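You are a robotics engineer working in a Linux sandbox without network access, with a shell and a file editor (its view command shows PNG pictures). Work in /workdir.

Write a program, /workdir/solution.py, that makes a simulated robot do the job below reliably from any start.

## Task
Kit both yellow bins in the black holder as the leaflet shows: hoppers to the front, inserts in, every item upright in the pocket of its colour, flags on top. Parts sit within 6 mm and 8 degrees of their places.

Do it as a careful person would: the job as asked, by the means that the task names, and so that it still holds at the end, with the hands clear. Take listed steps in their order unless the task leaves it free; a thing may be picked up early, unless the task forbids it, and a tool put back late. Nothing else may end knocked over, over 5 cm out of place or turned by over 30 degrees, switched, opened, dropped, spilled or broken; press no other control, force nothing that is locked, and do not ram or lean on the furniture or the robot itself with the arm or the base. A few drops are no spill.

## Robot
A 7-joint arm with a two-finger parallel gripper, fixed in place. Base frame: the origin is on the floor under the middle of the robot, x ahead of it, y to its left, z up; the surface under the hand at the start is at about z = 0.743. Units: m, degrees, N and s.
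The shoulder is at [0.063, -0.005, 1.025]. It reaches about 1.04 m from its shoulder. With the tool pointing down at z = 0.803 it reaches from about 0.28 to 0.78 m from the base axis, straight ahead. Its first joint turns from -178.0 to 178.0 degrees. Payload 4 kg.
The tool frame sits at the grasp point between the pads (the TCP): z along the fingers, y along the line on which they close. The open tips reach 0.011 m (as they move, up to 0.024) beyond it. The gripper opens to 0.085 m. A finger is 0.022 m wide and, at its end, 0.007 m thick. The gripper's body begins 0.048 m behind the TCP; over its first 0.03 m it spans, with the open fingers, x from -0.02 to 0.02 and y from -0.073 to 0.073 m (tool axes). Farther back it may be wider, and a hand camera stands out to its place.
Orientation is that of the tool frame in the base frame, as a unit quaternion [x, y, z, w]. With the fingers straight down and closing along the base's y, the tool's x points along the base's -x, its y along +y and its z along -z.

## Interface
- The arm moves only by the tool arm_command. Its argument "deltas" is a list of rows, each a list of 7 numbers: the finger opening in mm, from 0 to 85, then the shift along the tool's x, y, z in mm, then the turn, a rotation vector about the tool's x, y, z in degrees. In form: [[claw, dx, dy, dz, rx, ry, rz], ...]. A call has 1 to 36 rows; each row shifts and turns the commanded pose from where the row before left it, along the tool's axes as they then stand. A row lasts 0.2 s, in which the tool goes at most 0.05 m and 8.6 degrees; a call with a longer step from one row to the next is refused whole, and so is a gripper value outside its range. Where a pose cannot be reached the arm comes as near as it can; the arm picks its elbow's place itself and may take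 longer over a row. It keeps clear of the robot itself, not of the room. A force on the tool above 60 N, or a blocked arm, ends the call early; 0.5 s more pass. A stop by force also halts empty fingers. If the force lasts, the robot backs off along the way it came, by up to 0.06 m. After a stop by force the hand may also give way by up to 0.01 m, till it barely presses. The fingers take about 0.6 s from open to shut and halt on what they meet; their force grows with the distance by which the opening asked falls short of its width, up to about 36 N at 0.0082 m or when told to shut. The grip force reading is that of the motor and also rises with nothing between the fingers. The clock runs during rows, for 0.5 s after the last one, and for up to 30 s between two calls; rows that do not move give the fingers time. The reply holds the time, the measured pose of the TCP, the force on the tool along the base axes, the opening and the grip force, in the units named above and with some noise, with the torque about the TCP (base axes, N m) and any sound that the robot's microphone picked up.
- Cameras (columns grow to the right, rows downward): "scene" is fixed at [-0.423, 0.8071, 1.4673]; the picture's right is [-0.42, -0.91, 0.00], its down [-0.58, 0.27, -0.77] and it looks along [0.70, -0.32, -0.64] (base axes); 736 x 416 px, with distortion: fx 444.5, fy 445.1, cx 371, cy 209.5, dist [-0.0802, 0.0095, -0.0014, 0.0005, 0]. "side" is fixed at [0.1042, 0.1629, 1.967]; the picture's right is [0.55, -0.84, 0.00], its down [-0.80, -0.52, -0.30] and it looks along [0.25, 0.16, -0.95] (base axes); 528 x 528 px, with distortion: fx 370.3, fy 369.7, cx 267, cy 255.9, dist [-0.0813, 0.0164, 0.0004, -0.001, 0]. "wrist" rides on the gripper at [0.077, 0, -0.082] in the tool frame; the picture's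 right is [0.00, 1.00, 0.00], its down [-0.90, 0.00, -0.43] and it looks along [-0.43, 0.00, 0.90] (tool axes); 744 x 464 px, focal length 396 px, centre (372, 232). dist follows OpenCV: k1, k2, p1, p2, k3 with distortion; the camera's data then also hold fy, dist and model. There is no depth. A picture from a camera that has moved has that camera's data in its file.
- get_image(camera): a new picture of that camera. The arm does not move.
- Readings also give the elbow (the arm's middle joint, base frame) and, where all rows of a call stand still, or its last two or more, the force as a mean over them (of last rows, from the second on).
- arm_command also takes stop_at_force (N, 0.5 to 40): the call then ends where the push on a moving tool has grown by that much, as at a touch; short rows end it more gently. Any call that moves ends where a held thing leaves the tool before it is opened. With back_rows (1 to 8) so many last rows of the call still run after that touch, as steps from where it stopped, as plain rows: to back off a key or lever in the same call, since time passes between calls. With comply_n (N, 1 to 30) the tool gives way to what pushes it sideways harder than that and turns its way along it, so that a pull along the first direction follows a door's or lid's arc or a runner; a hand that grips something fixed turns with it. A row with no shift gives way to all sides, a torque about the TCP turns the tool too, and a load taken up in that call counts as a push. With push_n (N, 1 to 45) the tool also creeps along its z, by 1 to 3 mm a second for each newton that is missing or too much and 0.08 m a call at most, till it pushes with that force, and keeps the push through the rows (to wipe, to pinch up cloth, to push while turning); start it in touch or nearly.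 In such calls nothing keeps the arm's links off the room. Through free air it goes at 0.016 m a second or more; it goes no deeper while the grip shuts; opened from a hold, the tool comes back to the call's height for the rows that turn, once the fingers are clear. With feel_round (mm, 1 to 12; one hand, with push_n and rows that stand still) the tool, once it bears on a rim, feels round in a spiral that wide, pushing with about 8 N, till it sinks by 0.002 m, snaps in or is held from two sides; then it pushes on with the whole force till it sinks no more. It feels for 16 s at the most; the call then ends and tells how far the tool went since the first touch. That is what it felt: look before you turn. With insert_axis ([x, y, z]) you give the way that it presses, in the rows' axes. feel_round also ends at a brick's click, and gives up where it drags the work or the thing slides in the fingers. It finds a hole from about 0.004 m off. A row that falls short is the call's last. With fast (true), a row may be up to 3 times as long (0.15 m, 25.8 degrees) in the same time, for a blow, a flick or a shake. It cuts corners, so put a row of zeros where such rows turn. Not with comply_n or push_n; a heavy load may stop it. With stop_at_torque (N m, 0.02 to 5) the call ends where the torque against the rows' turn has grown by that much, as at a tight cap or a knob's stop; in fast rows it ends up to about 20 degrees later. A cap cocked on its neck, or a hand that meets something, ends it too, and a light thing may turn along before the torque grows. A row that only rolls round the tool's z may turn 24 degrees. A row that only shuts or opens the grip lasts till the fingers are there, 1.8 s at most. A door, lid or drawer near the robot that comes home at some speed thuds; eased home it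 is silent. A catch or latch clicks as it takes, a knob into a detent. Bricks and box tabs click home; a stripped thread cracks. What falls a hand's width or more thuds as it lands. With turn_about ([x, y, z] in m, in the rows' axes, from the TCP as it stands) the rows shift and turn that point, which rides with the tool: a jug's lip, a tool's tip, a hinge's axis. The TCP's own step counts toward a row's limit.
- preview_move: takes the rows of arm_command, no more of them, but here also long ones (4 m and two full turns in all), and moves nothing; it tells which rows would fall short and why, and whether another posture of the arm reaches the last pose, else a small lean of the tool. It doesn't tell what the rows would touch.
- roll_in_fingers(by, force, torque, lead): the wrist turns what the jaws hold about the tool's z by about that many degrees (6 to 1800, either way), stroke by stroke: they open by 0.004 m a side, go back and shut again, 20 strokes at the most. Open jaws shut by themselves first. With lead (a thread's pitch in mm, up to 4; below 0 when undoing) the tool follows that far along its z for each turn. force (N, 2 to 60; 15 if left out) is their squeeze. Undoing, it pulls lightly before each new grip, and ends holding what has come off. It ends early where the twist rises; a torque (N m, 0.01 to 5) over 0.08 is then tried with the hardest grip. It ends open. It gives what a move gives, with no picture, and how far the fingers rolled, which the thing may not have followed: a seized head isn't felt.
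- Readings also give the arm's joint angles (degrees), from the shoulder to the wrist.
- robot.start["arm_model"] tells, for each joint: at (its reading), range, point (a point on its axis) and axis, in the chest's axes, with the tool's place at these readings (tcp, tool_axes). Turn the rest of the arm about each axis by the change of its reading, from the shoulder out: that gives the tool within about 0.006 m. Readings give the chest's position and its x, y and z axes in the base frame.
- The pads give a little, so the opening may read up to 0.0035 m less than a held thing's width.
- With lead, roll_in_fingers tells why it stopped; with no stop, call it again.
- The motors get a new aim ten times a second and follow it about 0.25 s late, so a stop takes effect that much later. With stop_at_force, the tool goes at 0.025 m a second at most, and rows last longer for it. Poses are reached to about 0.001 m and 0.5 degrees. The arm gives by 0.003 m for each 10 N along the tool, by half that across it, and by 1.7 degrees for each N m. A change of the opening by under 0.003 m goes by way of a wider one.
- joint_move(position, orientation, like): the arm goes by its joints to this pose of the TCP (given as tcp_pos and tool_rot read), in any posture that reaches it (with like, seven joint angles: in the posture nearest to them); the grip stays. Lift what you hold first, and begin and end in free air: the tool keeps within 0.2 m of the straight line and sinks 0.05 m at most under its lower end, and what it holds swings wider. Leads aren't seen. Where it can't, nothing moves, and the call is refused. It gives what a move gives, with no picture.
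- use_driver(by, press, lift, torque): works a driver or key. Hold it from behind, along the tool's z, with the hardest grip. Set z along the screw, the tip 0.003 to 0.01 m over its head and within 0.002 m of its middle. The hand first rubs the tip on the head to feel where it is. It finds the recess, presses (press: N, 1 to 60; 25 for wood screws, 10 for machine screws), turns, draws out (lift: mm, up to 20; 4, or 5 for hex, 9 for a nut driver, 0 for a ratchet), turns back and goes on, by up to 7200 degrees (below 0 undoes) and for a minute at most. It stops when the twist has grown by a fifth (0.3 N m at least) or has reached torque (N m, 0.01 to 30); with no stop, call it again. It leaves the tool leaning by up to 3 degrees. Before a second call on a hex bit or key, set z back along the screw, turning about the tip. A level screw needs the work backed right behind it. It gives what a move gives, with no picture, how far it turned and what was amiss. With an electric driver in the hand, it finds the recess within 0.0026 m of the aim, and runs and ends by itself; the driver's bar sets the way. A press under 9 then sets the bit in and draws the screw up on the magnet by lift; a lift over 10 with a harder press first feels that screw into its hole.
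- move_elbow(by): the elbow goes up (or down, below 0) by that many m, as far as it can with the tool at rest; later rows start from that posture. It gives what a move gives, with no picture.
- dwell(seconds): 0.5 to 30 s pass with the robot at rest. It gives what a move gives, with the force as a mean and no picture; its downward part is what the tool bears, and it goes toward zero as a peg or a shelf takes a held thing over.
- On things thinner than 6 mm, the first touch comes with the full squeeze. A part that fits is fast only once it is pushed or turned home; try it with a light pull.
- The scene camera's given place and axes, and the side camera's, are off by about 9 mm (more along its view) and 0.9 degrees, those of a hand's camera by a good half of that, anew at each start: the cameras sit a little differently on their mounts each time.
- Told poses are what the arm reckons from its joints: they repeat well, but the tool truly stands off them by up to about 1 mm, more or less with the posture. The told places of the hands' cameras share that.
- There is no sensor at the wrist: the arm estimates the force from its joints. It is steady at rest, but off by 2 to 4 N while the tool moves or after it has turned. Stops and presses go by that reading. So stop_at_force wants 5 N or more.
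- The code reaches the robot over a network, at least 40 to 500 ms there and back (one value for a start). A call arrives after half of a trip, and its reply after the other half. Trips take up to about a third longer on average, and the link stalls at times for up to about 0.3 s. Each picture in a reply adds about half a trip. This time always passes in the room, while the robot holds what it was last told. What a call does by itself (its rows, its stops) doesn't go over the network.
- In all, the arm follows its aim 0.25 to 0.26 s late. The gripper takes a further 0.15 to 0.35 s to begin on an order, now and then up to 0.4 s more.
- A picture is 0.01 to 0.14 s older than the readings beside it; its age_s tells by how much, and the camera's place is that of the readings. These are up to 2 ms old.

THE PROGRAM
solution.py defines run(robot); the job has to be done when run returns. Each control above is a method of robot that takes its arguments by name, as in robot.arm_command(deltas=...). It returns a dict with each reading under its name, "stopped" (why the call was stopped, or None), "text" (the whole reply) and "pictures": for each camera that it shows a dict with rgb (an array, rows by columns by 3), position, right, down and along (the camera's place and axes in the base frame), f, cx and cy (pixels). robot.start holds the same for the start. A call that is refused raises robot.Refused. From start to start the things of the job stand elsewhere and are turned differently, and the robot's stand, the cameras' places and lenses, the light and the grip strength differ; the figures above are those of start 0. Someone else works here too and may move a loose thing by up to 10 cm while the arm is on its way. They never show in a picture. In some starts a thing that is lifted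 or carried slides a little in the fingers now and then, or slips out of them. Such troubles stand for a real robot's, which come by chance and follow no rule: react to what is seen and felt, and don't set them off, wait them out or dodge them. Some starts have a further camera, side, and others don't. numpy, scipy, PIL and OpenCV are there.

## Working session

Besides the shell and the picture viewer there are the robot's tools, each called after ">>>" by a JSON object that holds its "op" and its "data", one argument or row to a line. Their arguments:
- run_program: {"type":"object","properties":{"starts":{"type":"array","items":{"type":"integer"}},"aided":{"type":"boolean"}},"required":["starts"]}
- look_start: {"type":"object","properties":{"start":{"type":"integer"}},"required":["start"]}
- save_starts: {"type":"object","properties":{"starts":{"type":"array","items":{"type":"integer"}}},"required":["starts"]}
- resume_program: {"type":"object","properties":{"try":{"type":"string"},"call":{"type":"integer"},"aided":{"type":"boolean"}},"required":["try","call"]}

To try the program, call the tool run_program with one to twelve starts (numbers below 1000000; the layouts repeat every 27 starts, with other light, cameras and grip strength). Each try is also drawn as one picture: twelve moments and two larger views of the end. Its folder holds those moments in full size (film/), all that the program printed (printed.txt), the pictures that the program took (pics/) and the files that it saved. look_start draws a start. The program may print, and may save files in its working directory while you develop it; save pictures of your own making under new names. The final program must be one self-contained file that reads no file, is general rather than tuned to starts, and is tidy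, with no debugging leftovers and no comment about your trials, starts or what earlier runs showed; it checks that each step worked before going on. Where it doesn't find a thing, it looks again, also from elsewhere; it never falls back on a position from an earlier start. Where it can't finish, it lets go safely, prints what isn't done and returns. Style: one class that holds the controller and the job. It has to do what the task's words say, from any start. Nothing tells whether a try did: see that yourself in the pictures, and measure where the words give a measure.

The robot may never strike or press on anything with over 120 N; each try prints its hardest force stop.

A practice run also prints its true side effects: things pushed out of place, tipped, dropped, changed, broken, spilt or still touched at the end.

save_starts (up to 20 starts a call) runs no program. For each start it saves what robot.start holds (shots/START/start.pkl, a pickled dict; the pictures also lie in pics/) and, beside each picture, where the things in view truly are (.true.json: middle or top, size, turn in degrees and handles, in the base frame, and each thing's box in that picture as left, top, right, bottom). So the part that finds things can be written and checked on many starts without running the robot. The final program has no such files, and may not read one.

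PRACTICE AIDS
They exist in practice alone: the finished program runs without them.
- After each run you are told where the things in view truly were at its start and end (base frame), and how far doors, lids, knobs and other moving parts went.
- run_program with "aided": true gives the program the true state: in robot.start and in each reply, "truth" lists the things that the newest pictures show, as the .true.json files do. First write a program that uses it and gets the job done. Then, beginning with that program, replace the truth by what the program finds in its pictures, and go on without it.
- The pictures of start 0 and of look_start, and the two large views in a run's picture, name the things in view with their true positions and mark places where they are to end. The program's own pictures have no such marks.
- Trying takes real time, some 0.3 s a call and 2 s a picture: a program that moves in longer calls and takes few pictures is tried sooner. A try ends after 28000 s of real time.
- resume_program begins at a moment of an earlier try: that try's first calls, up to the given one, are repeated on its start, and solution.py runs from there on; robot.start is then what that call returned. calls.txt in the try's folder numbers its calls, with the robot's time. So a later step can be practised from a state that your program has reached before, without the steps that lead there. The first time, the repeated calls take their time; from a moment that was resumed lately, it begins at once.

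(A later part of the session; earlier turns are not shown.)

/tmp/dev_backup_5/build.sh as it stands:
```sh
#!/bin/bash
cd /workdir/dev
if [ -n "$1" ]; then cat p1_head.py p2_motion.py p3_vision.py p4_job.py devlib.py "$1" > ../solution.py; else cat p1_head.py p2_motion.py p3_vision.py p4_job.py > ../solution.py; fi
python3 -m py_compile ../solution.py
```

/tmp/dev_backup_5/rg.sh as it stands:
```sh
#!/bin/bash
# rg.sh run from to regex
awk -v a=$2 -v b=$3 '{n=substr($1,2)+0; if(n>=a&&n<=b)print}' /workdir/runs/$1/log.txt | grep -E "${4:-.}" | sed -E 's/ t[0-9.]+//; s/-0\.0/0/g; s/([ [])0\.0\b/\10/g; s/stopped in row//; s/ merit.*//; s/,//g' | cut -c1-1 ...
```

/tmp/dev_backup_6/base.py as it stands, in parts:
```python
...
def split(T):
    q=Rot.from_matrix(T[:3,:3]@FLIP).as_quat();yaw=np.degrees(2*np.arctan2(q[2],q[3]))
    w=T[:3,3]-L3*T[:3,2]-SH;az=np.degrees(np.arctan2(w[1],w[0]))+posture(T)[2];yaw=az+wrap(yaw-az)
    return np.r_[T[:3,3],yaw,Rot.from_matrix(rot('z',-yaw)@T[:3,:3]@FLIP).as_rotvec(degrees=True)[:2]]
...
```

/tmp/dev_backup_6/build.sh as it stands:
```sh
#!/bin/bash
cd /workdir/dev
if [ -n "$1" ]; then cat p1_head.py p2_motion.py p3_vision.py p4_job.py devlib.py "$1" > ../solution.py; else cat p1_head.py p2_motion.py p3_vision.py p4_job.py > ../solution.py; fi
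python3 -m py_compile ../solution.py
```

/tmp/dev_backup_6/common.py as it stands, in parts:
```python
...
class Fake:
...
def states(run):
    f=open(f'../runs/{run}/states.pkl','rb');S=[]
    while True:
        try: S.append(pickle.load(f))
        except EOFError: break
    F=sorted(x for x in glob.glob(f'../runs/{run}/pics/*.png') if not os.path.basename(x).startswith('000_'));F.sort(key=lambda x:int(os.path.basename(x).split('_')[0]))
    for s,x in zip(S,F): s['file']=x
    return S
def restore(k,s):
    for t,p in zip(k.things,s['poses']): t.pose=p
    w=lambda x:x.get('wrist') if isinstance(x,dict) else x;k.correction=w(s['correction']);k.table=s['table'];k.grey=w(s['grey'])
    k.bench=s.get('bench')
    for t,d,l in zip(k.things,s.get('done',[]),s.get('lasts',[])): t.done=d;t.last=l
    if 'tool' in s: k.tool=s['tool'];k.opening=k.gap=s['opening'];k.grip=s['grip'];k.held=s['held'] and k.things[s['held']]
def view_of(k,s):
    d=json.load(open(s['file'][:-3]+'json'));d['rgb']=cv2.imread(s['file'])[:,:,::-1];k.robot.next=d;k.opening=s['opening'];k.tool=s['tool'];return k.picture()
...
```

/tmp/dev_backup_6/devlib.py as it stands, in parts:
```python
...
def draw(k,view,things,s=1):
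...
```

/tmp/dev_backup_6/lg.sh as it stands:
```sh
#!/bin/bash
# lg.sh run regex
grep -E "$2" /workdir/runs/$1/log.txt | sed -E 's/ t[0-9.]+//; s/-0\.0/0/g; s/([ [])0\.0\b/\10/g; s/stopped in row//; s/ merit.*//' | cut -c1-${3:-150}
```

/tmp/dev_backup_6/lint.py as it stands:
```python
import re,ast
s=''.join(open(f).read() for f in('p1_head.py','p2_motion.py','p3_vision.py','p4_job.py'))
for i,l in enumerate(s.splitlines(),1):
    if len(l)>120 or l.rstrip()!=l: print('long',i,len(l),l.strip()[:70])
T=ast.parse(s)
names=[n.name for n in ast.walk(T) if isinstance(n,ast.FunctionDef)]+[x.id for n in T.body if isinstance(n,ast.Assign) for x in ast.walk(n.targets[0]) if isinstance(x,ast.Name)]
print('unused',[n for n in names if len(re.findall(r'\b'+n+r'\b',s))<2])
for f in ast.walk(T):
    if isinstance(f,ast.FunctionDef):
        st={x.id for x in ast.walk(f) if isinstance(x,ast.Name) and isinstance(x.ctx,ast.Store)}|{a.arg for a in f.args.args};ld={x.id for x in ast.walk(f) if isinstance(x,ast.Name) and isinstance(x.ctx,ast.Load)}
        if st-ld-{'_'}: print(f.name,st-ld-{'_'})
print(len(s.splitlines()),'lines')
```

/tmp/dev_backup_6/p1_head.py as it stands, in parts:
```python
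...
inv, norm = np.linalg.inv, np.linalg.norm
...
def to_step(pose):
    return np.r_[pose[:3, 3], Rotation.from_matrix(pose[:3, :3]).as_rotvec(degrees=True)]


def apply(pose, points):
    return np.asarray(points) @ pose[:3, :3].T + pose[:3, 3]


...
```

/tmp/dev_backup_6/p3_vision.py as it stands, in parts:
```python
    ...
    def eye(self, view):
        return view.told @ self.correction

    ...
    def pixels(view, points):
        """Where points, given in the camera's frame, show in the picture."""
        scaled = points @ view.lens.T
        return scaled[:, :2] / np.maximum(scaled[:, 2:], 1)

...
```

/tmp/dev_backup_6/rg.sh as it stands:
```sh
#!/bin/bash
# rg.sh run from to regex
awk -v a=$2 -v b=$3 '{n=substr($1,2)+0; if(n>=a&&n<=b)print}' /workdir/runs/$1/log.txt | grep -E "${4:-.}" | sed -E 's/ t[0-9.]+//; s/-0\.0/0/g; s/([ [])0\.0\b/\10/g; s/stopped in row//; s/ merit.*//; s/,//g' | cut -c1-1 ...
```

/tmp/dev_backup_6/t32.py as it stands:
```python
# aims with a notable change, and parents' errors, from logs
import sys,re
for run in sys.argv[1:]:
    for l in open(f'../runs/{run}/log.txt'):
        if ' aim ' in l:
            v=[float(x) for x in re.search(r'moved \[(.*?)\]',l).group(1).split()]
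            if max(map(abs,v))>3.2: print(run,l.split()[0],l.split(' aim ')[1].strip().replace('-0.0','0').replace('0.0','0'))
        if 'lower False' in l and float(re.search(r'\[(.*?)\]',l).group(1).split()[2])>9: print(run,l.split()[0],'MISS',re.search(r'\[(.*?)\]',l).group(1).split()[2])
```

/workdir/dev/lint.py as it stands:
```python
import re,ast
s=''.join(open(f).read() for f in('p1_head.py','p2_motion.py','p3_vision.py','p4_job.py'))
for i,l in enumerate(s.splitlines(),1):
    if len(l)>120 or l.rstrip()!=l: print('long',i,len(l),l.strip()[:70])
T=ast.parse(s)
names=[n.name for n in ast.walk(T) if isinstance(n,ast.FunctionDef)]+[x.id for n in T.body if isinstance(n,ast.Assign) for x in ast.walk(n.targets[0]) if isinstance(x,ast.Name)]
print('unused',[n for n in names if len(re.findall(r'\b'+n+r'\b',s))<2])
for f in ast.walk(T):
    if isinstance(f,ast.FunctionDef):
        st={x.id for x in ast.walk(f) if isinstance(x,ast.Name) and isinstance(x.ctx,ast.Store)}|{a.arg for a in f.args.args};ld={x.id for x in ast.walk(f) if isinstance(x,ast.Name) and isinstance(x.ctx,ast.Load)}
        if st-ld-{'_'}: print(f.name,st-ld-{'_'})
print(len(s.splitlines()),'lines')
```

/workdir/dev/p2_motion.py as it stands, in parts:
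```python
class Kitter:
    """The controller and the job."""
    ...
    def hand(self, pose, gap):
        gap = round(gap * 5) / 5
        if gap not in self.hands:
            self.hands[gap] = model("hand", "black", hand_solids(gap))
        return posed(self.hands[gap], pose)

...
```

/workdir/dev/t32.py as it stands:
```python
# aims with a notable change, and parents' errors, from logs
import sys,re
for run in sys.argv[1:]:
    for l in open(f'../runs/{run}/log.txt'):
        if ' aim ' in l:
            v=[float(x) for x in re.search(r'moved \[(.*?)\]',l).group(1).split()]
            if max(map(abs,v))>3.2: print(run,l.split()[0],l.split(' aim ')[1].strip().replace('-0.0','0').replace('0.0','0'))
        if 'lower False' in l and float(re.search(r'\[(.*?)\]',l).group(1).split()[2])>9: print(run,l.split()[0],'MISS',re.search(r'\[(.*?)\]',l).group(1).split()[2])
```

>>> {"op": "resume_program", "data": {
  "try": "028_start75",
  "call": 42,
  "aided": true
}}

```text
start 75: the program ran to its end; ended at 202 s after 21 calls; force stops 0; side effects: none; picture: runs/029_start75/film.png
truly, at the start (base frame, m): pocket insert middle [0.344, 0.503, 0.802], turned 45.0 degrees; kit bin middle [0.117, 0.631, 0.803], turned -30.0 degrees; chain spray can middle [0.333, 0.353, 0.804], turned 176.0 degrees; grease cartridge middle [0.596, 0.398, 0.806], turned 34.0 degrees; threadlocker bottle middle [0.708, -0.098, 0.801], turned -64.0 degrees; oil bottle middle [0.22, 0.362, 0.801], turned -48.0 degrees; sensor carton middle [0.778, 0.211, 0.799], turned -169.0 degrees; fuse carton middle [0.277, 0.401, 0.799], turned -56.0 degrees; kit flag middle [0.54, 0.484, 0.767], turned -41.0 degrees; pocket insert middle [0.793, 0.033, 0.802],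 turned 50.0 degrees; kit bin middle [0.951, -0.129, 0.803], turned -30.0 degrees; safety pin carton middle [0.748, -0.133, 0.799], turned -156.0 degrees; shim carton middle [0.186, 0.41, 0.799], turned 17.0 degrees; floor anchor middle [0.623, -0.001, 0.811], turned -60.0 degrees; floor anchor middle [0.654, -0.053, 0.811], turned -57.0 degrees; resin cartridge middle [0.28, 0.292, 0.806], turned -97.0 degrees
truly, at the end (base frame, m): pocket insert middle [0.344, 0.503, 0.802], turned 45.0 degrees; kit bin middle [0.452, 0.29, 0.809], turned 135.0 degrees; chain spray can middle [0.333, 0.353, 0.804], turned 176.0 degrees; grease cartridge middle [0.596, 0.398, 0.806], turned 34.0 degrees; threadlocker bottle middle [0.708, -0.098, 0.801], turned -64.0 degrees; oil bottle middle [0.22, 0.362, 0.801], turned -48.0 degrees; sensor carton middle [0.778, 0.211, 0.799], turned -169.0 degrees; fuse carton middle [0.277, 0.401, 0.799], turned -56.0 degrees; kit flag middle [0.54, 0.484, 0.767], turned -41.0 degrees; pocket insert middle [0.793, 0.033, 0.802], turned 50.0 degrees; kit bin middle [0.573, 0.169, 0.809], turned 135.0 degrees; safety pin carton middle [0.748, -0.133, 0.799], turned -156.0 degrees; shim carton middle [0.186, 0.41, 0.799], turned 17.0 degrees; floor anchor middle [0.623, -0.001, 0.811], turned -60.0 degrees; floor anchor middle [0.654, -0.053, 0.811], turned -57.0 degrees; resin cartridge middle [0.28, 0.292, 0.806], turned -97.0 degrees
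```

```bash
cd /workdir/dev; ./rg.sh 029_start75 7 22 | cut -c1-170; ./build.sh tail_log.py; python3 lint.py
```

```text
#7 fit confirm yellow bin 0.77 moved [0 0 0 0 0 0.1] err [-0.4 -1.5 0.2 0.4 0 0]
#8 fingers 1 11.2 37.7 
#9 move pick True  [-0.3 0.4 -0.4 0.3 -0.1 0] F [-0.5 -0.2 -2.3] 11.2
#10 move pick True  [-0.3 -0.3 0.7 0.3 0.2 0] F [-0.6 0.3 -2.5] 11.2
#12 aim yellow bin 0.63 moved [-30.7 -0.8 26.0 0.4 18.5 0] err [1.0 -1.1 1.4 -0.2 18.2 19.0]
#13 move put True  [0.2 0.4 0.2 0 -0.1 -0.1] F [-0.4 -1.2 -1.3] 11.7
#14 move lower True  [0 -0.5 -0.6 -0.4 0 -0.1] F [-0.5 -1.1 -2.3] 11.2
#15 aim yellow bin 0.63 moved [-27.7 -0.3 28.9 0.5 17.6 0] err [1.6 -1.3 6.0 -0.1 1.3 0]
#16 move lower True  [0.4 0 0.1 0.1 0 -0.1] F [1.0 -0.2 -2.1] 11.2
#17 move lower True  [-0.5 0.5 4.9 0 0 -0.1] F [-2.2 0.8 4.8] 11.2
#18 fingers 28.0 28.4 0 
#19 move let_go True  [-0.7 -0.4 -4.9 0 0 0] F [-0.1 0.6 -0.9] 28.4
#20 move put True  [0.5 0.4 0.2 -0.3 0 0.1] F [-0.1 0.5 -1.0] 28.4
#21 fit shows yellow bin 0.63 moved [-0.2 0.1 0 0 0 -0.2] err [0.5 -0.5 0.2 -0.2 0 0]
#21 END real 82
unused ['run', '__init__']
1310 lines
```

>>> {"op": "run_program", "data": {
  "starts": [76,77,78,79,80,81,82,83]
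}}

```text
start 76: the program ran to its end; ended at 973 s after 493 calls; force stops 0; side effects: none; picture: runs/030_start76/film.png
truly, at the start (base frame, m): pocket insert middle [0.238, 0.538, 0.802], turned 45.0 degrees; kit bin middle [0.053, 0.701, 0.803], turned 126.0 degrees; chain spray can middle [0.475, 0.572, 0.804], turned 103.0 degrees; grease cartridge middle [0.348, 0.116, 0.806], turned 115.0 degrees; threadlocker bottle middle [0.564, -0.084, 0.801], turned -34.0 degrees; oil bottle middle [0.114, 0.426, 0.801], turned -73.0 degrees; sensor carton middle [0.692, 0.293, 0.799], turned 8.0 degrees; fuse carton middle [0.141, 0.476, 0.799], turned -15.0 degrees; kit flag middle [0.376, 0.613, 0.767], turned -45.0 degrees; pocket insert middle [0.665, 0.098, 0.802], turned 42.0 degrees; kit bin middle [0.823, -0.107, 0.803], turned 115.0 degrees; safety pin carton middle [0.64, -0.019, 0.799], turned -27.0 degrees; shim carton middle [0.211, 0.389, 0.799], turned -148.0 degrees; floor anchor middle [0.486, 0.027, 0.811], turned -33.0 degrees; floor anchor middle [0.537, -0.005, 0.811], turned -30.0 degrees; resin cartridge middle [0.161, 0.334, 0.806], turned -73.0 degrees
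truly, at the end (base frame, m): pocket insert middle [0.352, 0.338, 0.812], turned -45.0 degrees; kit bin middle [0.345, 0.329, 0.809], turned 135.0 degrees; chain spray can middle [0.379, 0.405, 0.818], turned -166.0 degrees; grease cartridge middle [0.418, 0.366, 0.82], turned -129.0 degrees; threadlocker bottle middle [0.326, 0.365, 0.815], turned 116.0 degrees; oil bottle middle [0.377, 0.312, 0.815], turned 152.0 degrees; sensor carton middle [0.285, 0.311, 0.813], turned 135.0 degrees; fuse carton middle [0.326, 0.272, 0.813], turned -45.0 degrees; kit flag middle [0.352, 0.338, 0.88], turned -45.0 degrees; pocket insert middle [0.477, 0.216, 0.812], turned -45.0 degrees; kit bin middle [0.468, 0.207, 0.809], turned 135.0 degrees; safety pin carton middle [0.504, 0.283, 0.813], turned -45.0 degrees; shim carton middle [0.543, 0.244, 0.813], turned 135.0 degrees; floor anchor middle [0.502, 0.19, 0.819], turned -79.0 degrees; floor anchor middle [0.451, 0.243, 0.819], turned -75.0 degrees; resin cartridge middle [0.41, 0.191, 0.82], turned 149.0 degrees
green flag: couldn't be set down there
Both kits are complete.

start 77: the program ran to its end; ended at 809 s after 407 calls; force stops 0; side effects: none; picture: runs/030_start77/film.png
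truly, at the start (base frame, m): pocket insert middle [0.586, 0.253, 0.802], turned 6.0 degrees; kit bin middle [0.587, 0.525, 0.803], turned -102.0 degrees; chain spray can middle [0.446, 0.301, 0.804], turned -4.0 degrees; grease cartridge middle [0.729, -0.092, 0.806], turned 170.0 degrees; threadlocker bottle middle [0.412, -0.447, 0.801], turned -84.0 degrees; oil bottle middle [0.422, 0.242, 0.801], turned -109.0 degrees; sensor carton middle [0.465, -0.435, 0.799], turned -89.0 degrees; fuse carton middle [0.704, 0.034, 0.799], turned -100.0 degrees; kit flag middle [0.705, 0.222, 0.767], turned -96.0 degrees; pocket insert middle [0.598, -0.358, 0.802], turned -7.0 degrees; kit bin middle [0.583, -0.603, 0.803], turned 67.0 degrees; safety pin carton middle [0.769, -0.213, 0.799], turned 122.0 degrees; shim carton middle [0.396, 0.38, 0.799], turned -35.0 degrees; floor anchor middle [0.473, -0.302, 0.811], turned -90.0 degrees; floor anchor middle [0.473, -0.362, 0.811], turned -87.0 degrees; resin cartridge middle [0.46, 0.173, 0.806], turned 28.0 degrees
truly, at the end (base frame, m): pocket insert middle [0.538, 0.039, 0.812], turned -90.0 degrees; kit bin middle [0.527, 0.037, 0.809], turned 90.0 degrees; chain spray can middle [0.604, 0.068, 0.818], turned 55.0 degrees; grease cartridge middle [0.604, 0.012, 0.82], turned -102.0 degrees; threadlocker bottle middle [0.538, 0.077, 0.815], turned 44.0 degrees; oil bottle middle [0.538, 0.003, 0.815], turned 134.0 degrees; sensor carton middle [0.472, 0.067, 0.813], turned 90.0 degrees; fuse carton middle [0.471, 0.012, 0.813], turned 90.0 degrees; kit flag middle [0.538, 0.04, 0.88], turned -90.0 degrees; pocket insert middle [0.539, -0.135, 0.812], turned -91.0 degrees; kit bin middle [0.527, -0.135,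 0.809], turned 90.0 degrees; safety pin carton middle [0.605, -0.108, 0.813], turned 90.0 degrees; shim carton middle [0.605, -0.163, 0.813], turned -91.0 degrees; floor anchor middle [0.538, -0.171, 0.819], turned -152.0 degrees; floor anchor middle [0.539, -0.098, 0.819], turned -137.0 degrees; resin cartridge middle [0.472, -0.105, 0.82], turned -105.0 degrees
Both kits are complete.

start 78: the program ran to its end; ended at 876 s after 389 calls; force stops 0; side effects: none; picture: runs/030_start78/film.png
truly, at the start (base frame, m): pocket insert middle [0.219, 0.621, 0.802], turned 49.0 degrees; kit bin middle [0.047, 0.765, 0.803], turned 141.0 degrees; chain spray can middle [0.492, 0.52, 0.804], turned -46.0 degrees; grease cartridge middle [0.556, 0.138, 0.806], turned -75.0 degrees; threadlocker bottle middle [0.687, 0.022, 0.801], turned -64.0 degrees; oil bottle middle [0.102, 0.446, 0.801], turned -52.0 degrees; sensor carton middle [0.62, 0.077, 0.799], turned -37.0 degrees; fuse carton middle [0.137, 0.525, 0.799], turned -68.0 degrees; kit flag middle [0.45, 0.657, 0.767], turned -80.0 degrees; pocket insert middle [0.682, 0.171, 0.802], turned 44.0 degrees; kit bin middle [0.789, -0.052, 0.803], turned 135.0 degrees; safety pin carton middle [0.62, -0.034, 0.799], turned 60.0 degrees; shim carton middle [0.068, 0.496, 0.799], turned -107.0 degrees; floor anchor middle [0.502, 0.094, 0.811], turned -60.0 degrees; floor anchor middle [0.533, 0.043, 0.811], turned -57.0 degrees; resin cartridge middle [0.18, 0.443, 0.806], turned -173.0 degrees
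truly, at the end (base frame, m): pocket insert middle [0.355, 0.407, 0.812], turned -45.0 degrees; kit bin middle [0.346, 0.398, 0.809], turned 135.0 degrees; chain spray can middle [0.383, 0.473, 0.818], turned 47.0 degrees; grease cartridge middle [0.422, 0.434, 0.82], turned 38.0 degrees; threadlocker bottle middle [0.33, 0.434, 0.815], turned 65.0 degrees; oil bottle middle [0.381, 0.381, 0.815], turned -8.0 degrees; sensor carton middle [0.289, 0.381, 0.813], turned 135.0 degrees; fuse carton middle [0.328, 0.341, 0.813], turned -45.0 degrees; kit flag middle [0.355, 0.408, 0.88], turned -45.0 degrees; pocket insert middle [0.477, 0.286, 0.812], turned -45.0 degrees; kit bin middle [0.467, 0.277, 0.809], turned 135.0 degrees; safety pin carton middle [0.503, 0.353, 0.813], turned -46.0 degrees; shim carton middle [0.544, 0.313, 0.813], turned 134.0 degrees; floor anchor middle [0.451, 0.313, 0.819], turned -109.0 degrees; floor anchor middle [0.503, 0.26, 0.819], turned -100.0 degrees; resin cartridge middle [0.411, 0.26, 0.82], turned 61.0 degrees
Both kits are complete.

start 79: the program ran to its end; ended at 1399 s after 537 calls; force stops 0; side effects: none; picture: runs/030_start79/film.png
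truly, at the start (base frame, m): pocket insert middle [0.273, 0.502, 0.802], turned 45.0 degrees; kit bin middle [0.072, 0.661, 0.803], turned -22.0 degrees; chain spray can middle [0.449, 0.487, 0.804], turned 170.0 degrees; grease cartridge middle [0.6, 0.33, 0.806], turned 110.0 degrees; threadlocker bottle middle [0.606, -0.109, 0.801], turned -15.0 degrees; oil bottle middle [0.198, 0.293, 0.801], turned -43.0 degrees; sensor carton middle [0.593, -0.006, 0.799], turned 166.0 degrees; fuse carton middle [0.168, 0.43, 0.799], turned -82.0 degrees; kit flag middle [0.414, 0.594, 0.767], turned -27.0 degrees; pocket insert middle [0.717, 0.076, 0.802], turned 40.0 degrees; kit bin middle [0.884, -0.07, 0.803], turned 140.0 degrees; safety pin carton middle [0.659, -0.144, 0.799], turned 131.0 degrees; shim carton middle [0.113, 0.394, 0.799], turned 142.0 degrees; floor anchor middle [0.508, -0.021, 0.811], turned -39.0 degrees; floor anchor middle [0.555, -0.058, 0.811], turned -36.0 degrees; resin cartridge middle [0.238, 0.34, 0.806], turned -71.0 degrees
truly, at the end (base frame, m): pocket insert middle [0.39, 0.302, 0.812], turned -45.0 degrees; kit bin middle [0.381, 0.293, 0.809], turned 135.0 degrees; chain spray can middle [0.416, 0.369, 0.818], turned -107.0 degrees; grease cartridge middle [0.455, 0.33, 0.82], turned 34.0 degrees; threadlocker bottle middle [0.364, 0.328, 0.815], turned -41.0 degrees; oil bottle middle [0.416, 0.276, 0.815], turned -140.0 degrees; sensor carton middle [0.324, 0.275, 0.813], turned 135.0 degrees; fuse carton middle [0.363, 0.236, 0.813], turned 136.0 degrees; kit flag middle [0.389, 0.302, 0.88], turned -44.0 degrees; pocket insert middle [0.512, 0.179, 0.812], turned -45.0 degrees; kit bin middle [0.504, 0.169, 0.809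], turned 135.0 degrees; safety pin carton middle [0.539, 0.246, 0.813], turned 135.0 degrees; shim carton middle [0.578, 0.206, 0.813], turned -45.0 degrees; floor anchor middle [0.539, 0.153, 0.819], turned -88.0 degrees; floor anchor middle [0.486, 0.205, 0.819], turned -78.0 degrees; resin cartridge middle [0.446, 0.152, 0.82], turned 151.0 degrees
purple bottle: slipped out of the fingers
purple bottle: the hand was stopped on the way down
orange can: slipped out of the fingers
Both kits are complete.

start 80: the program ran to its end; ended at 1044 s after 445 calls; force stops 0; side effects: none; picture: runs/030_start80/film.png
truly, at the start (base frame, m): pocket insert middle [0.202, 0.644, 0.802], turned 45.0 degrees; kit bin middle [0.076, 0.847, 0.803], turned 143.0 degrees; chain spray can middle [0.139, 0.456, 0.804], turned -109.0 degrees; grease cartridge middle [0.567, 0.398, 0.806], turned -28.0 degrees; threadlocker bottle middle [0.561, 0.002, 0.801], turned -50.0 degrees; oil bottle middle [0.129, 0.542, 0.801], turned -39.0 degrees; sensor carton middle [0.61, 0.114, 0.799], turned -68.0 degrees; fuse carton middle [0.165, 0.366, 0.799], turned -125.0 degrees; kit flag middle [0.306, 0.696, 0.767], turned -45.0 degrees; pocket insert middle [0.651, 0.222, 0.802], turned 45.0 degrees; kit bin middle [0.822, 0.037, 0.803], turned 111.0 degrees; safety pin carton middle [0.517, 0.16, 0.799], turned 171.0 degrees; shim carton middle [0.008, 0.574, 0.799], turned 35.0 degrees; floor anchor middle [0.438, 0.129, 0.811], turned -41.0 degrees; floor anchor middle [0.484, 0.091, 0.811], turned -38.0 degrees; resin cartridge middle [0.221, 0.489, 0.806], turned 148.0 degrees
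truly, at the end (base frame, m): pocket insert middle [0.32, 0.442, 0.812], turned -45.0 degrees; kit bin middle [0.312, 0.434, 0.809], turned 135.0 degrees; chain spray can middle [0.347, 0.507, 0.818], turned -59.0 degrees; grease cartridge middle [0.387, 0.469, 0.82], turned 71.0 degrees; threadlocker bottle middle [0.295, 0.468, 0.815], turned 90.0 degrees; oil bottle middle [0.347, 0.415, 0.815], turned -5.0 degrees; sensor carton middle [0.255, 0.415, 0.813], turned 135.0 degrees; fuse carton middle [0.295, 0.375, 0.813], turned -45.0 degrees; kit flag middle [0.321, 0.441, 0.88], turned -45.0 degrees; pocket insert middle [0.443, 0.318, 0.812], turned -45.0 degrees; kit bin middle [0.434, 0.31, 0.809], turned 135.0 degrees; safety pin carton middle [0.471, 0.384, 0.813], turned 135.0 degrees; shim carton middle [0.511, 0.345, 0.813], turned -45.0 degrees; floor anchor middle [0.418, 0.344, 0.819], turned -112.0 degrees; floor anchor middle [0.47, 0.292, 0.819], turned -97.0 degrees; resin cartridge middle [0.378, 0.291, 0.82], turned -27.0 degrees
Both kits are complete.

start 81: the program ran to its end; ended at 953 s after 407 calls; force stops 0; side effects: none; picture: runs/030_start81/film.png
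truly, at the start (base frame, m): pocket insert middle [0.238, 0.609, 0.802], turned 44.0 degrees; kit bin middle [0.047, 0.734, 0.803], turned -57.0 degrees; chain spray can middle [0.242, 0.449, 0.804], turned 40.0 degrees; grease cartridge middle [0.517, 0.137, 0.806], turned -124.0 degrees; threadlocker bottle middle [0.647, -0.013, 0.801], turned -17.0 degrees; oil bottle middle [0.157, 0.454, 0.801], turned -65.0 degrees; sensor carton middle [0.667, 0.036, 0.799], turned 137.0 degrees; fuse carton middle [0.382, 0.753, 0.799], turned -31.0 degrees; kit flag middle [0.349, 0.646, 0.767], turned -45.0 degrees; pocket insert middle [0.697, 0.172, 0.802], turned 47.0 degrees; kit bin middle [0.873, 0.032, 0.803], turned -55.0 degrees; safety pin carton middle [0.7, -0.122, 0.799], turned -104.0 degrees; shim carton middle [0.204, 0.505, 0.799], turned -48.0 degrees; floor anchor middle [0.486, 0.085, 0.811], turned -48.0 degrees; floor anchor middle [0.527, 0.041, 0.811], turned -45.0 degrees; resin cartridge middle [0.179, 0.366, 0.806], turned -41.0 degrees
truly, at the end (base frame, m): pocket insert middle [0.355, 0.405, 0.812], turned -45.0 degrees; kit bin middle [0.346, 0.397, 0.809], turned 135.0 degrees; chain spray can middle [0.382, 0.471, 0.818], turned 39.0 degrees; grease cartridge middle [0.422, 0.432, 0.82], turned -94.0 degrees; threadlocker bottle middle [0.33, 0.431, 0.815], turned 91.0 degrees; oil bottle middle [0.382, 0.379, 0.815], turned 0.0 degrees; sensor carton middle [0.289, 0.378, 0.813], turned -45.0 degrees; fuse carton middle [0.329, 0.338, 0.813], turned 135.0 degrees; kit flag middle [0.356, 0.405, 0.88], turned -45.0 degrees; pocket insert middle [0.478, 0.283, 0.812], turned -45.0 degrees; kit bin middle [0.469, 0.275, 0.809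], turned 135.0 degrees; safety pin carton middle [0.506, 0.35, 0.813], turned 135.0 degrees; shim carton middle [0.545, 0.31, 0.813], turned 136.0 degrees; floor anchor middle [0.505, 0.257, 0.819], turned -110.0 degrees; floor anchor middle [0.452, 0.309, 0.819], turned -92.0 degrees; resin cartridge middle [0.413, 0.257, 0.82], turned -106.0 degrees
Both kits are complete.

start 82: the program ran to its end; ended at 890 s after 418 calls; force stops 0; side effects: none; picture: runs/030_start82/film.png
truly, at the start (base frame, m): pocket insert middle [0.547, 0.196, 0.802], turned -3.0 degrees; kit bin middle [0.564, 0.456, 0.803], turned 85.0 degrees; chain spray can middle [0.437, 0.118, 0.804], turned -158.0 degrees; grease cartridge middle [0.435, -0.331, 0.806], turned -110.0 degrees; threadlocker bottle middle [0.414, -0.461, 0.801], turned -87.0 degrees; oil bottle middle [0.368, 0.19, 0.801], turned -89.0 degrees; sensor carton middle [0.657, -0.259, 0.799], turned 31.0 degrees; fuse carton middle [0.442, 0.203, 0.799], turned -144.0 degrees; kit flag middle [0.673, 0.169, 0.767], turned -117.0 degrees; pocket insert middle [0.539, -0.428, 0.802], turned -3.0 degrees; kit bin middle [0.489, -0.671, 0.803], turned 98.0 degrees; safety pin carton middle [0.382, -0.516, 0.799], turned -75.0 degrees; shim carton middle [0.361, 0.241, 0.799], turned 143.0 degrees; floor anchor middle [0.373, -0.321, 0.811], turned -99.0 degrees; floor anchor middle [0.365, -0.381, 0.811], turned -96.0 degrees; resin cartridge middle [0.359, 0.137, 0.806], turned 15.0 degrees
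truly, at the end (base frame, m): pocket insert middle [0.486, -0.014, 0.812], turned -90.0 degrees; kit bin middle [0.475, -0.014, 0.809], turned 90.0 degrees; chain spray can middle [0.551, 0.015, 0.818], turned -100.0 degrees; grease cartridge middle [0.551, -0.041, 0.82], turned -161.0 degrees; threadlocker bottle middle [0.486, 0.022, 0.815], turned 77.0 degrees; oil bottle middle [0.487, -0.051, 0.815], turned 117.0 degrees; sensor carton middle [0.419, 0.012, 0.813], turned 90.0 degrees; fuse carton middle [0.419, -0.042, 0.813], turned 90.0 degrees; kit flag middle [0.486, -0.014, 0.88], turned 90.0 degrees; pocket insert middle [0.486, -0.187, 0.812], turned -90.0 degrees; kit bin middle [0.476, -0.186, 0.809], turned 90.0 degrees; safety pin carton middle [0.552, -0.158, 0.813], turned -90.0 degrees; shim carton middle [0.553, -0.214, 0.813], turned 90.0 degrees; floor anchor middle [0.486, -0.15, 0.819], turned -151.0 degrees; floor anchor middle [0.486, -0.225, 0.819], turned -131.0 degrees; resin cartridge middle [0.42, -0.159, 0.82], turned -106.0 degrees
black carton: slipped out of the fingers
Both kits are complete.

start 83: the program ran to its end; ended at 899 s after 437 calls; force stops 0; side effects: none; picture: runs/030_start83/film.png
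truly, at the start (base frame, m): pocket insert middle [0.309, 0.467, 0.802], turned 45.0 degrees; kit bin middle [0.097, 0.611, 0.803], turned 122.0 degrees; chain spray can middle [0.64, 0.385, 0.804], turned -109.0 degrees; grease cartridge middle [0.577, 0.314, 0.806], turned 100.0 degrees; threadlocker bottle middle [0.663, -0.143, 0.801], turned -60.0 degrees; oil bottle middle [0.197, 0.331, 0.801], turned -44.0 degrees; sensor carton middle [0.629, -0.004, 0.799], turned -48.0 degrees; fuse carton middle [0.301, 0.31, 0.799], turned -170.0 degrees; kit flag middle [0.447, 0.561, 0.767], turned -23.0 degrees; pocket insert middle [0.736, 0.028, 0.802], turned 40.0 degrees; kit bin middle [0.878, -0.171, 0.803], turned 151.0 degrees; safety pin carton middle [0.718, -0.129, 0.799], turned -43.0 degrees; shim carton middle [0.264, 0.377, 0.799], turned 54.0 degrees; floor anchor middle [0.563, -0.038, 0.811], turned -54.0 degrees; floor anchor middle [0.599, -0.085, 0.811], turned -51.0 degrees; resin cartridge middle [0.233, 0.252, 0.806], turned 10.0 degrees
truly, at the end (base frame, m): pocket insert middle [0.426, 0.266, 0.812], turned -45.0 degrees; kit bin middle [0.417, 0.257, 0.809], turned 135.0 degrees; chain spray can middle [0.453, 0.333, 0.818], turned 171.0 degrees; grease cartridge middle [0.493, 0.293, 0.82], turned 24.0 degrees; threadlocker bottle middle [0.4, 0.292, 0.815], turned -103.0 degrees; oil bottle middle [0.452, 0.24, 0.815], turned -166.0 degrees; sensor carton middle [0.36, 0.239, 0.813], turned -45.0 degrees; fuse carton middle [0.399, 0.201, 0.813], turned 135.0 degrees; kit flag middle [0.425, 0.266, 0.88], turned -45.0 degrees; pocket insert middle [0.548, 0.143, 0.812], turned -45.0 degrees; kit bin middle [0.539, 0.134, 0.809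], turned 135.0 degrees; safety pin carton middle [0.576, 0.21, 0.813], turned -45.0 degrees; shim carton middle [0.616, 0.17, 0.813], turned -45.0 degrees; floor anchor middle [0.522, 0.17, 0.819], turned -93.0 degrees; floor anchor middle [0.575, 0.117, 0.819], turned -91.0 degrees; resin cartridge middle [0.482, 0.118, 0.82], turned -55.0 degrees
Both kits are complete.
```

```bash
cd /workdir/dev; cat t21.py; cat > t38.py <<'E'
# final wrist views of many runs, cropped to the holder
from common import *
ims=[]
for run in sys.argv[1:]:
    F=sorted(glob.glob(f'../runs/{run}/pics/*wrist.png'),key=lambda x:int(os.path.basename(x).split('_')[0]))
    im=cv2.imread(F[-3]);im=cv2.resize(im[40:330,172:572],None,fx=1.2,fy=1.2,interpolation=cv2.INTER_CUBIC);cv2.putText(im,run,(5,18),0,.6,(0,0,255),2);ims.append(im)
while len(ims)%4: ims.append(ims[0]*0)
cv2.imwrite('m.png',np.vstack([np.hstack(ims[i:i+4]) for i in range(0,len(ims),4)]))
E
python3 t38.py $(ls ../runs | grep ^030_); python3 t32.py $(ls ../runs | grep ^030_) | cut -c1-150; ./lg.sh 030_start79 'PICK (purple|orange)|SAY|SLIP|find (purple|orange)|pick False' 200
```

```text
from common import *
# final-sweep agreement of all parts
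for run in sys.argv[1:]:
    run,*c=run.split(':');S=states(run);S=[s for s in S if not c or s['call']<=int(c[0])][-4:]
    k=Kitter(Fake(0));restore(k,S[0]);V=[view_of(k,s) for s in S]
    print(run,' '.join(f"{t.name.replace(' ','_')[:9]}:{k.agreement(t,V)[0]:.2f}/{k.agreement(t,V)[1]}" for t in k.items+k.flags if t.pose is not None))
    for i,v in enumerate(V):
        im=draw(k,v,k.items+k.flags,2);c=k.pixels(v,apply(inv(k.eye(v))@k.holder.pose,[(0,0,100)]))[0]*2;x,y=np.clip(c.astype(int)-(400,330),0,None)
        cv2.imwrite(f'/tmp/c{i}.png',im[y:y+660,x:x+800])
030_start76 #336 MISS 26.7
030_start76 #403 MISS 19.8
030_start76 #410 MISS 18.6
030_start76 #417 MISS 17.8
030_start76 #424 MISS 19.8
030_start76 #431 MISS 19.7
030_start76 #438 MISS 19.6
030_start76 #445 MISS 19.6
030_start76 #452 MISS 19.4
030_start80 #425 MISS 16.4
030_start82 #194 green carton 0.9 moved [-4.0 0 5.3 0 2.2 0] err
030_start82 #198 MISS 37.6
030_start83 #376 MISS 18.2
030_start83 #383 MISS 17.8
030_start83 #390 MISS 19.3
030_start83 #397 MISS 19.3
#21 find purple bottle 0.79 
#21 find orange can 0.87 
#130 PICK purple bottle tilt 0 at [-0. -0.] w 16 depth 0 cant 0 z 113 lean 0 final True
#141 SLIP purple bottle  6: the held thing left the tool; the commanded pose is now the measured one tool [ 605. -109. 1034.] []
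#141 SAY purple bottle: slipped out of the fingers
#151 find purple bottle 0.78 
#151 PICK purple bottle tilt 90 at [-21.   0.] w 25.5 depth 2.5 cant 0 z 44 lean 90 final False
#157 move pick False  3: force [2.3 -0.6 7.1 -0.6 -0.5 0.2] F [-0.1, 0.1, 1.8] 35.1
#157 SAY purple bottle: the hand was stopped on the way down
#187 PICK purple bottle tilt 60 at [-21.   0.] w 25.5 depth 2.5 cant 0 z 30 lean 90 final False
#207 PICK purple bottle tilt 0 at [-0. -0.] w 16 depth 0 cant 0 z 113 lean 0 final True
#386 PICK orange can tilt 0 at [0. 0.] w 39 depth 0 cant 0 z 117 lean 0 final True
#398 SLIP orange can the held thing left the tool; the commanded pose is now the measured one tool [ 368.  360. 1039.] []
#398 SAY orange can: slipped out of the fingers
#408 find orange can 0.8 
#408 PICK orange can tilt 70 at [-11.   0.] w 39 depth 12 cant 0 z 31 lean 90 final False
#429 PICK orange can tilt 0 at [0. 0.] w 39 depth 0 cant 0 z 117 lean 0 final True
#537 SAY Both kits are complete.
```

View /workdir/dev/m.png

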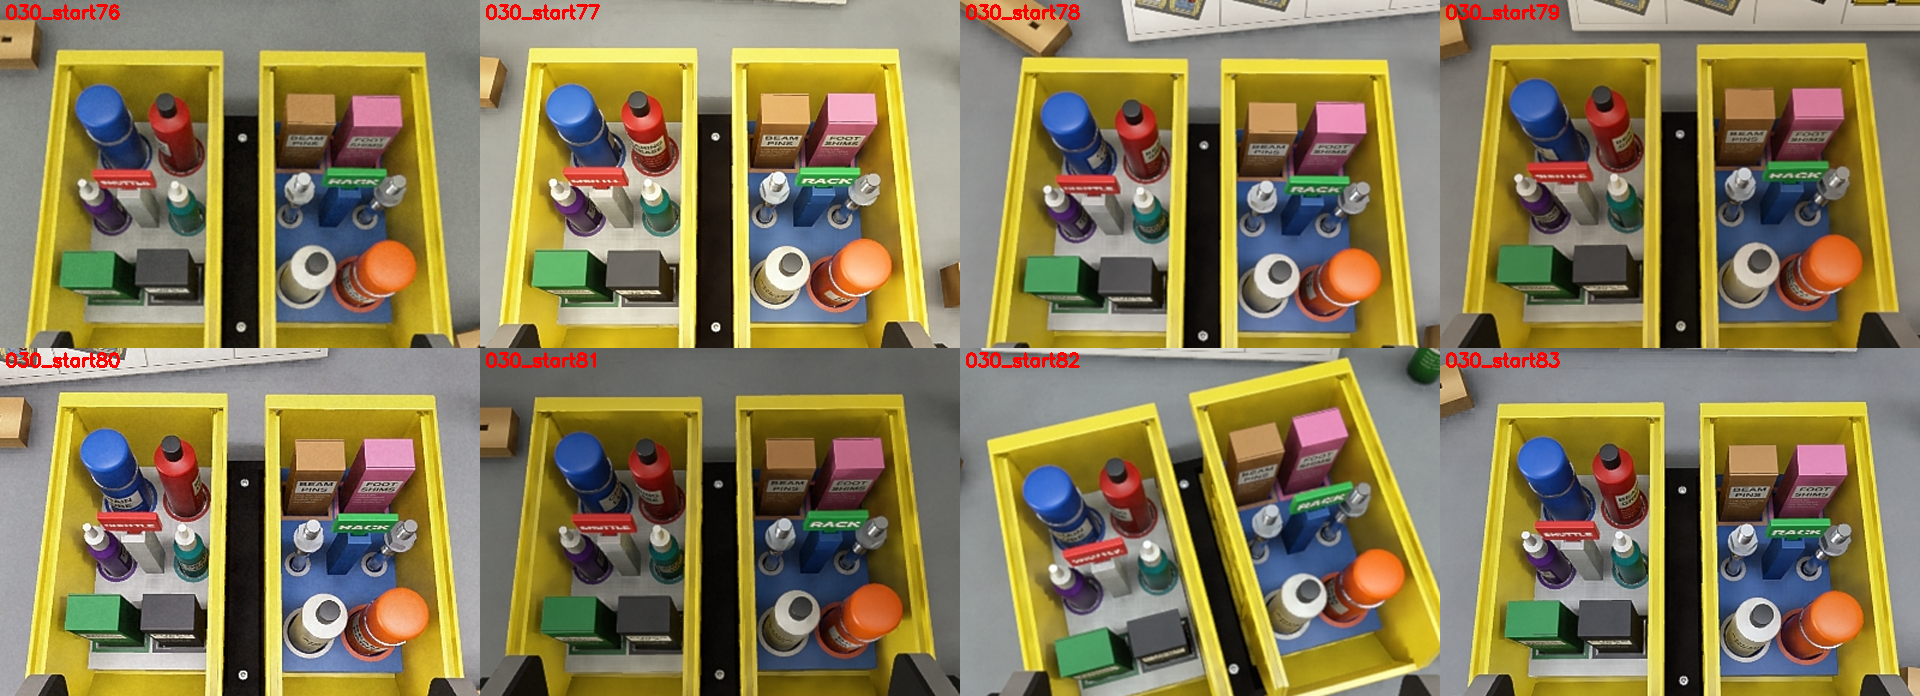

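```bash
cd /workdir/dev; ./rg.sh 030_start76 388 411 | cut -c1-150; ./rg.sh 030_start76 470 486 | cut -c1-150; cat > t39.py <<'E'
from common import *
ims=[]
for a in sys.argv[1:]:
    run,c=a.split(':');S=states(run);i=[j for j,s in enumerate(S) if s['call']==int(c)][0]
    k=Kitter(Fake(0));restore(k,S[i]);v=view_of(k,S[i]);t=k.held
    for x,p in zip(k.things,S[i+1]['poses']): x.pose=p
    t.pose=v.hand.pose@inv(k.grip)
    Z=5;im=draw(k,v,[t,t.parent],Z)
    for pts,col in ((apply(t.parent.pose,[(x,y,125) for x,y in product((-7,7),(-5,5))]),(0,255,255)),(apply(t.pose,[(0,0,z) for z in range(0,-40,-4)]),(255,255,0))):
        for p in k.pixels(v,apply(inv(k.eye(v)),pts)): cv2.circle(im,tuple(((p+.5)*Z).astype(int).tolist()),2,col,-1)
    im=im[150*Z:340*Z,325*Z:420*Z].copy();cv2.putText(im,a,(5,18),0,.6,(0,0,255),2);ims.append(im);print(a,to_step(k.correction).round(2),to_step(inv(t.parent.pose)@t.pose).round(1))
cv2.imwrite('m.png',np.hstack(ims))
E
python3 t39.py 030_start76:401 030_start83:374 028_start74:376 028_start71:394
```

```text
#388 fingers 24.0 24.1 0 
#390 fit confirm green flag 0.81 moved [-0.3 0.1 0 0 0 1.8] err 
#391 move pick True  [-0.7 -0.6 -0.5 0.2 0.2 0.1] F [0.2 -0.7 -0.1] 24.1
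#392 fit confirm green flag 0.92 moved [-0.3 0 0 0 0 -1.6] err 
#393 move pick True  [-0.2 0.6 0.5 -0.1 -0.1 -0.1] F [-0.4 0 0.6] 24.1
#394 fit confirm green flag 0.95 moved [0 0.3 0 0 0 0.3] err 
#395 fingers 0 6.1 26.3 
#396 move pick True  [0.3 -0.3 -0.4 0.1 -0.1 0] F [0.3 -0.7 0.7] 6.1
#397 move pick True  [1.0 0 0.7 0 0.2 0.2] F [-1.4 0.3 0.4] 6.1
#399 aim green flag 0.88 moved [-0.2 0 1.5 0 0 0] err 
#400 move lower True  [0 0.3 -0.1 -0.1 0 -0.1] F [0.4 -1.2 0.7] 6.1
#401 aim green flag 0.9 moved [-0.2 0 1.5 0 0 0] err 
#402 move lower True  [-0.6 0 0.4 0.3 0.4 0.4] F [0.5 1.1 -0.7] 6.1
#403 move lower False  8: force [-0.1 0.2 19.8 0 0 -0.1] F [-0.1 -1.0 1.6] 6.1
#404 move put True  [0 0 -0.5 0 0 0] F [-0.2 -1.1 -0.1] 6.1
#405 move put True  [0.3 -0.3 0.4 0 -0.1 0] F [0.1 -1.4 0] 6.1
#406 aim green flag 0.88 moved [-0.2 0 1.5 0 0 0] err 
#407 move lower True  [-0.8 0.1 -0.4 0 0 -0.2] F [-0.5 -0.6 1.4] 6.1
#408 aim green flag 0.88 moved [-0.2 0 1.5 -0.1 0 0] err 
#409 move lower True  [0.1 0.1 0.1 0 0 0.3] F [0.3 1.5 -1.3] 6.1
#410 move lower False  8: force [1.2 -0.5 18.6 -0.1 0.1 0.3] F [0.1 -1.3 0.4] 6.1
#411 move put True  [-0.9 0.3 0.3 0 0 0] F [0.8 -1.3 -0.3] 6.1
#470 move pick True  [0.4 -0.3 0.1 0 0.4 -0.3] F [-0.7 0.2 0.5] 24.1
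#471 fit confirm green flag 0.95 moved [-0.2 0.1 0 0 0 0.2] err 
#472 fingers 0 6.1 26.4 
#473 move pick True  [-0.3 1.0 -0.2 0.1 -0.3 0] F [-0.1 0.3 0.5] 6.1
#474 move pick True  [-0.1 -1.3 1.1 -0.1 0.1 0.2] F [-0.8 1.0 0.1] 6.1
#476 aim green flag 0.86 moved [-0.1 0 1.7 0 0 0] err 
#477 move lower True  [-0.8 -0.6 -0.3 -0.3 -0.1 -0.3] F [-0.8 1.2 0.2] 6.1
#478 aim green flag 0.88 moved [0.3 0 1.4 0 0 0] err 
#479 move lower True  [0.4 0.4 0.5 0.1 0.2 0.1] F [-0.5 -0.8 1.8] 6.1
#480 move lower True  [0.1 0.3 4.0 0 0.1 0.1] F [-1.6 -0.4 7.2] 6.1
#481 fingers 13.0 13.0 0.1 
#482 move let_go True  [-0.7 -0.3 -3.9 -0.1 0 0] F [1.3 0.4 -0.3] 13.0
#483 move put True  [0.2 -0.2 -0.3 0 -0.3 -0.2] F [0.3 1.5 -1.5] 13.0
#484 fit shows green flag 0.91 moved [-0.3 0.2 0 0 0 -0.1] err 
#485 fingers 85.0 85.3 0.1 
030_start76:401 [-1.16 -3.57 -5.9  -0.17  0.21 -0.55] [ -1.1   0.4 157.5  -0.1   0.1   0.1]
030_start83:374 [-1.24  0.22 -1.53  0.59 -0.13  0.12] [ -0.4   1.  158.4  -0.1  -0.   -0. ]
028_start74:376 [-0.63 -3.14  5.85  0.05  0.32  0.03] [ -0.3   0.7 157.6   0.1   0.2   0.1]
028_start71:394 [ 1.46  3.34  0.37 -0.1   0.15  0.02] [ -0.9  -0.1 158.9  -0.1  -0.1  -0.1]
```

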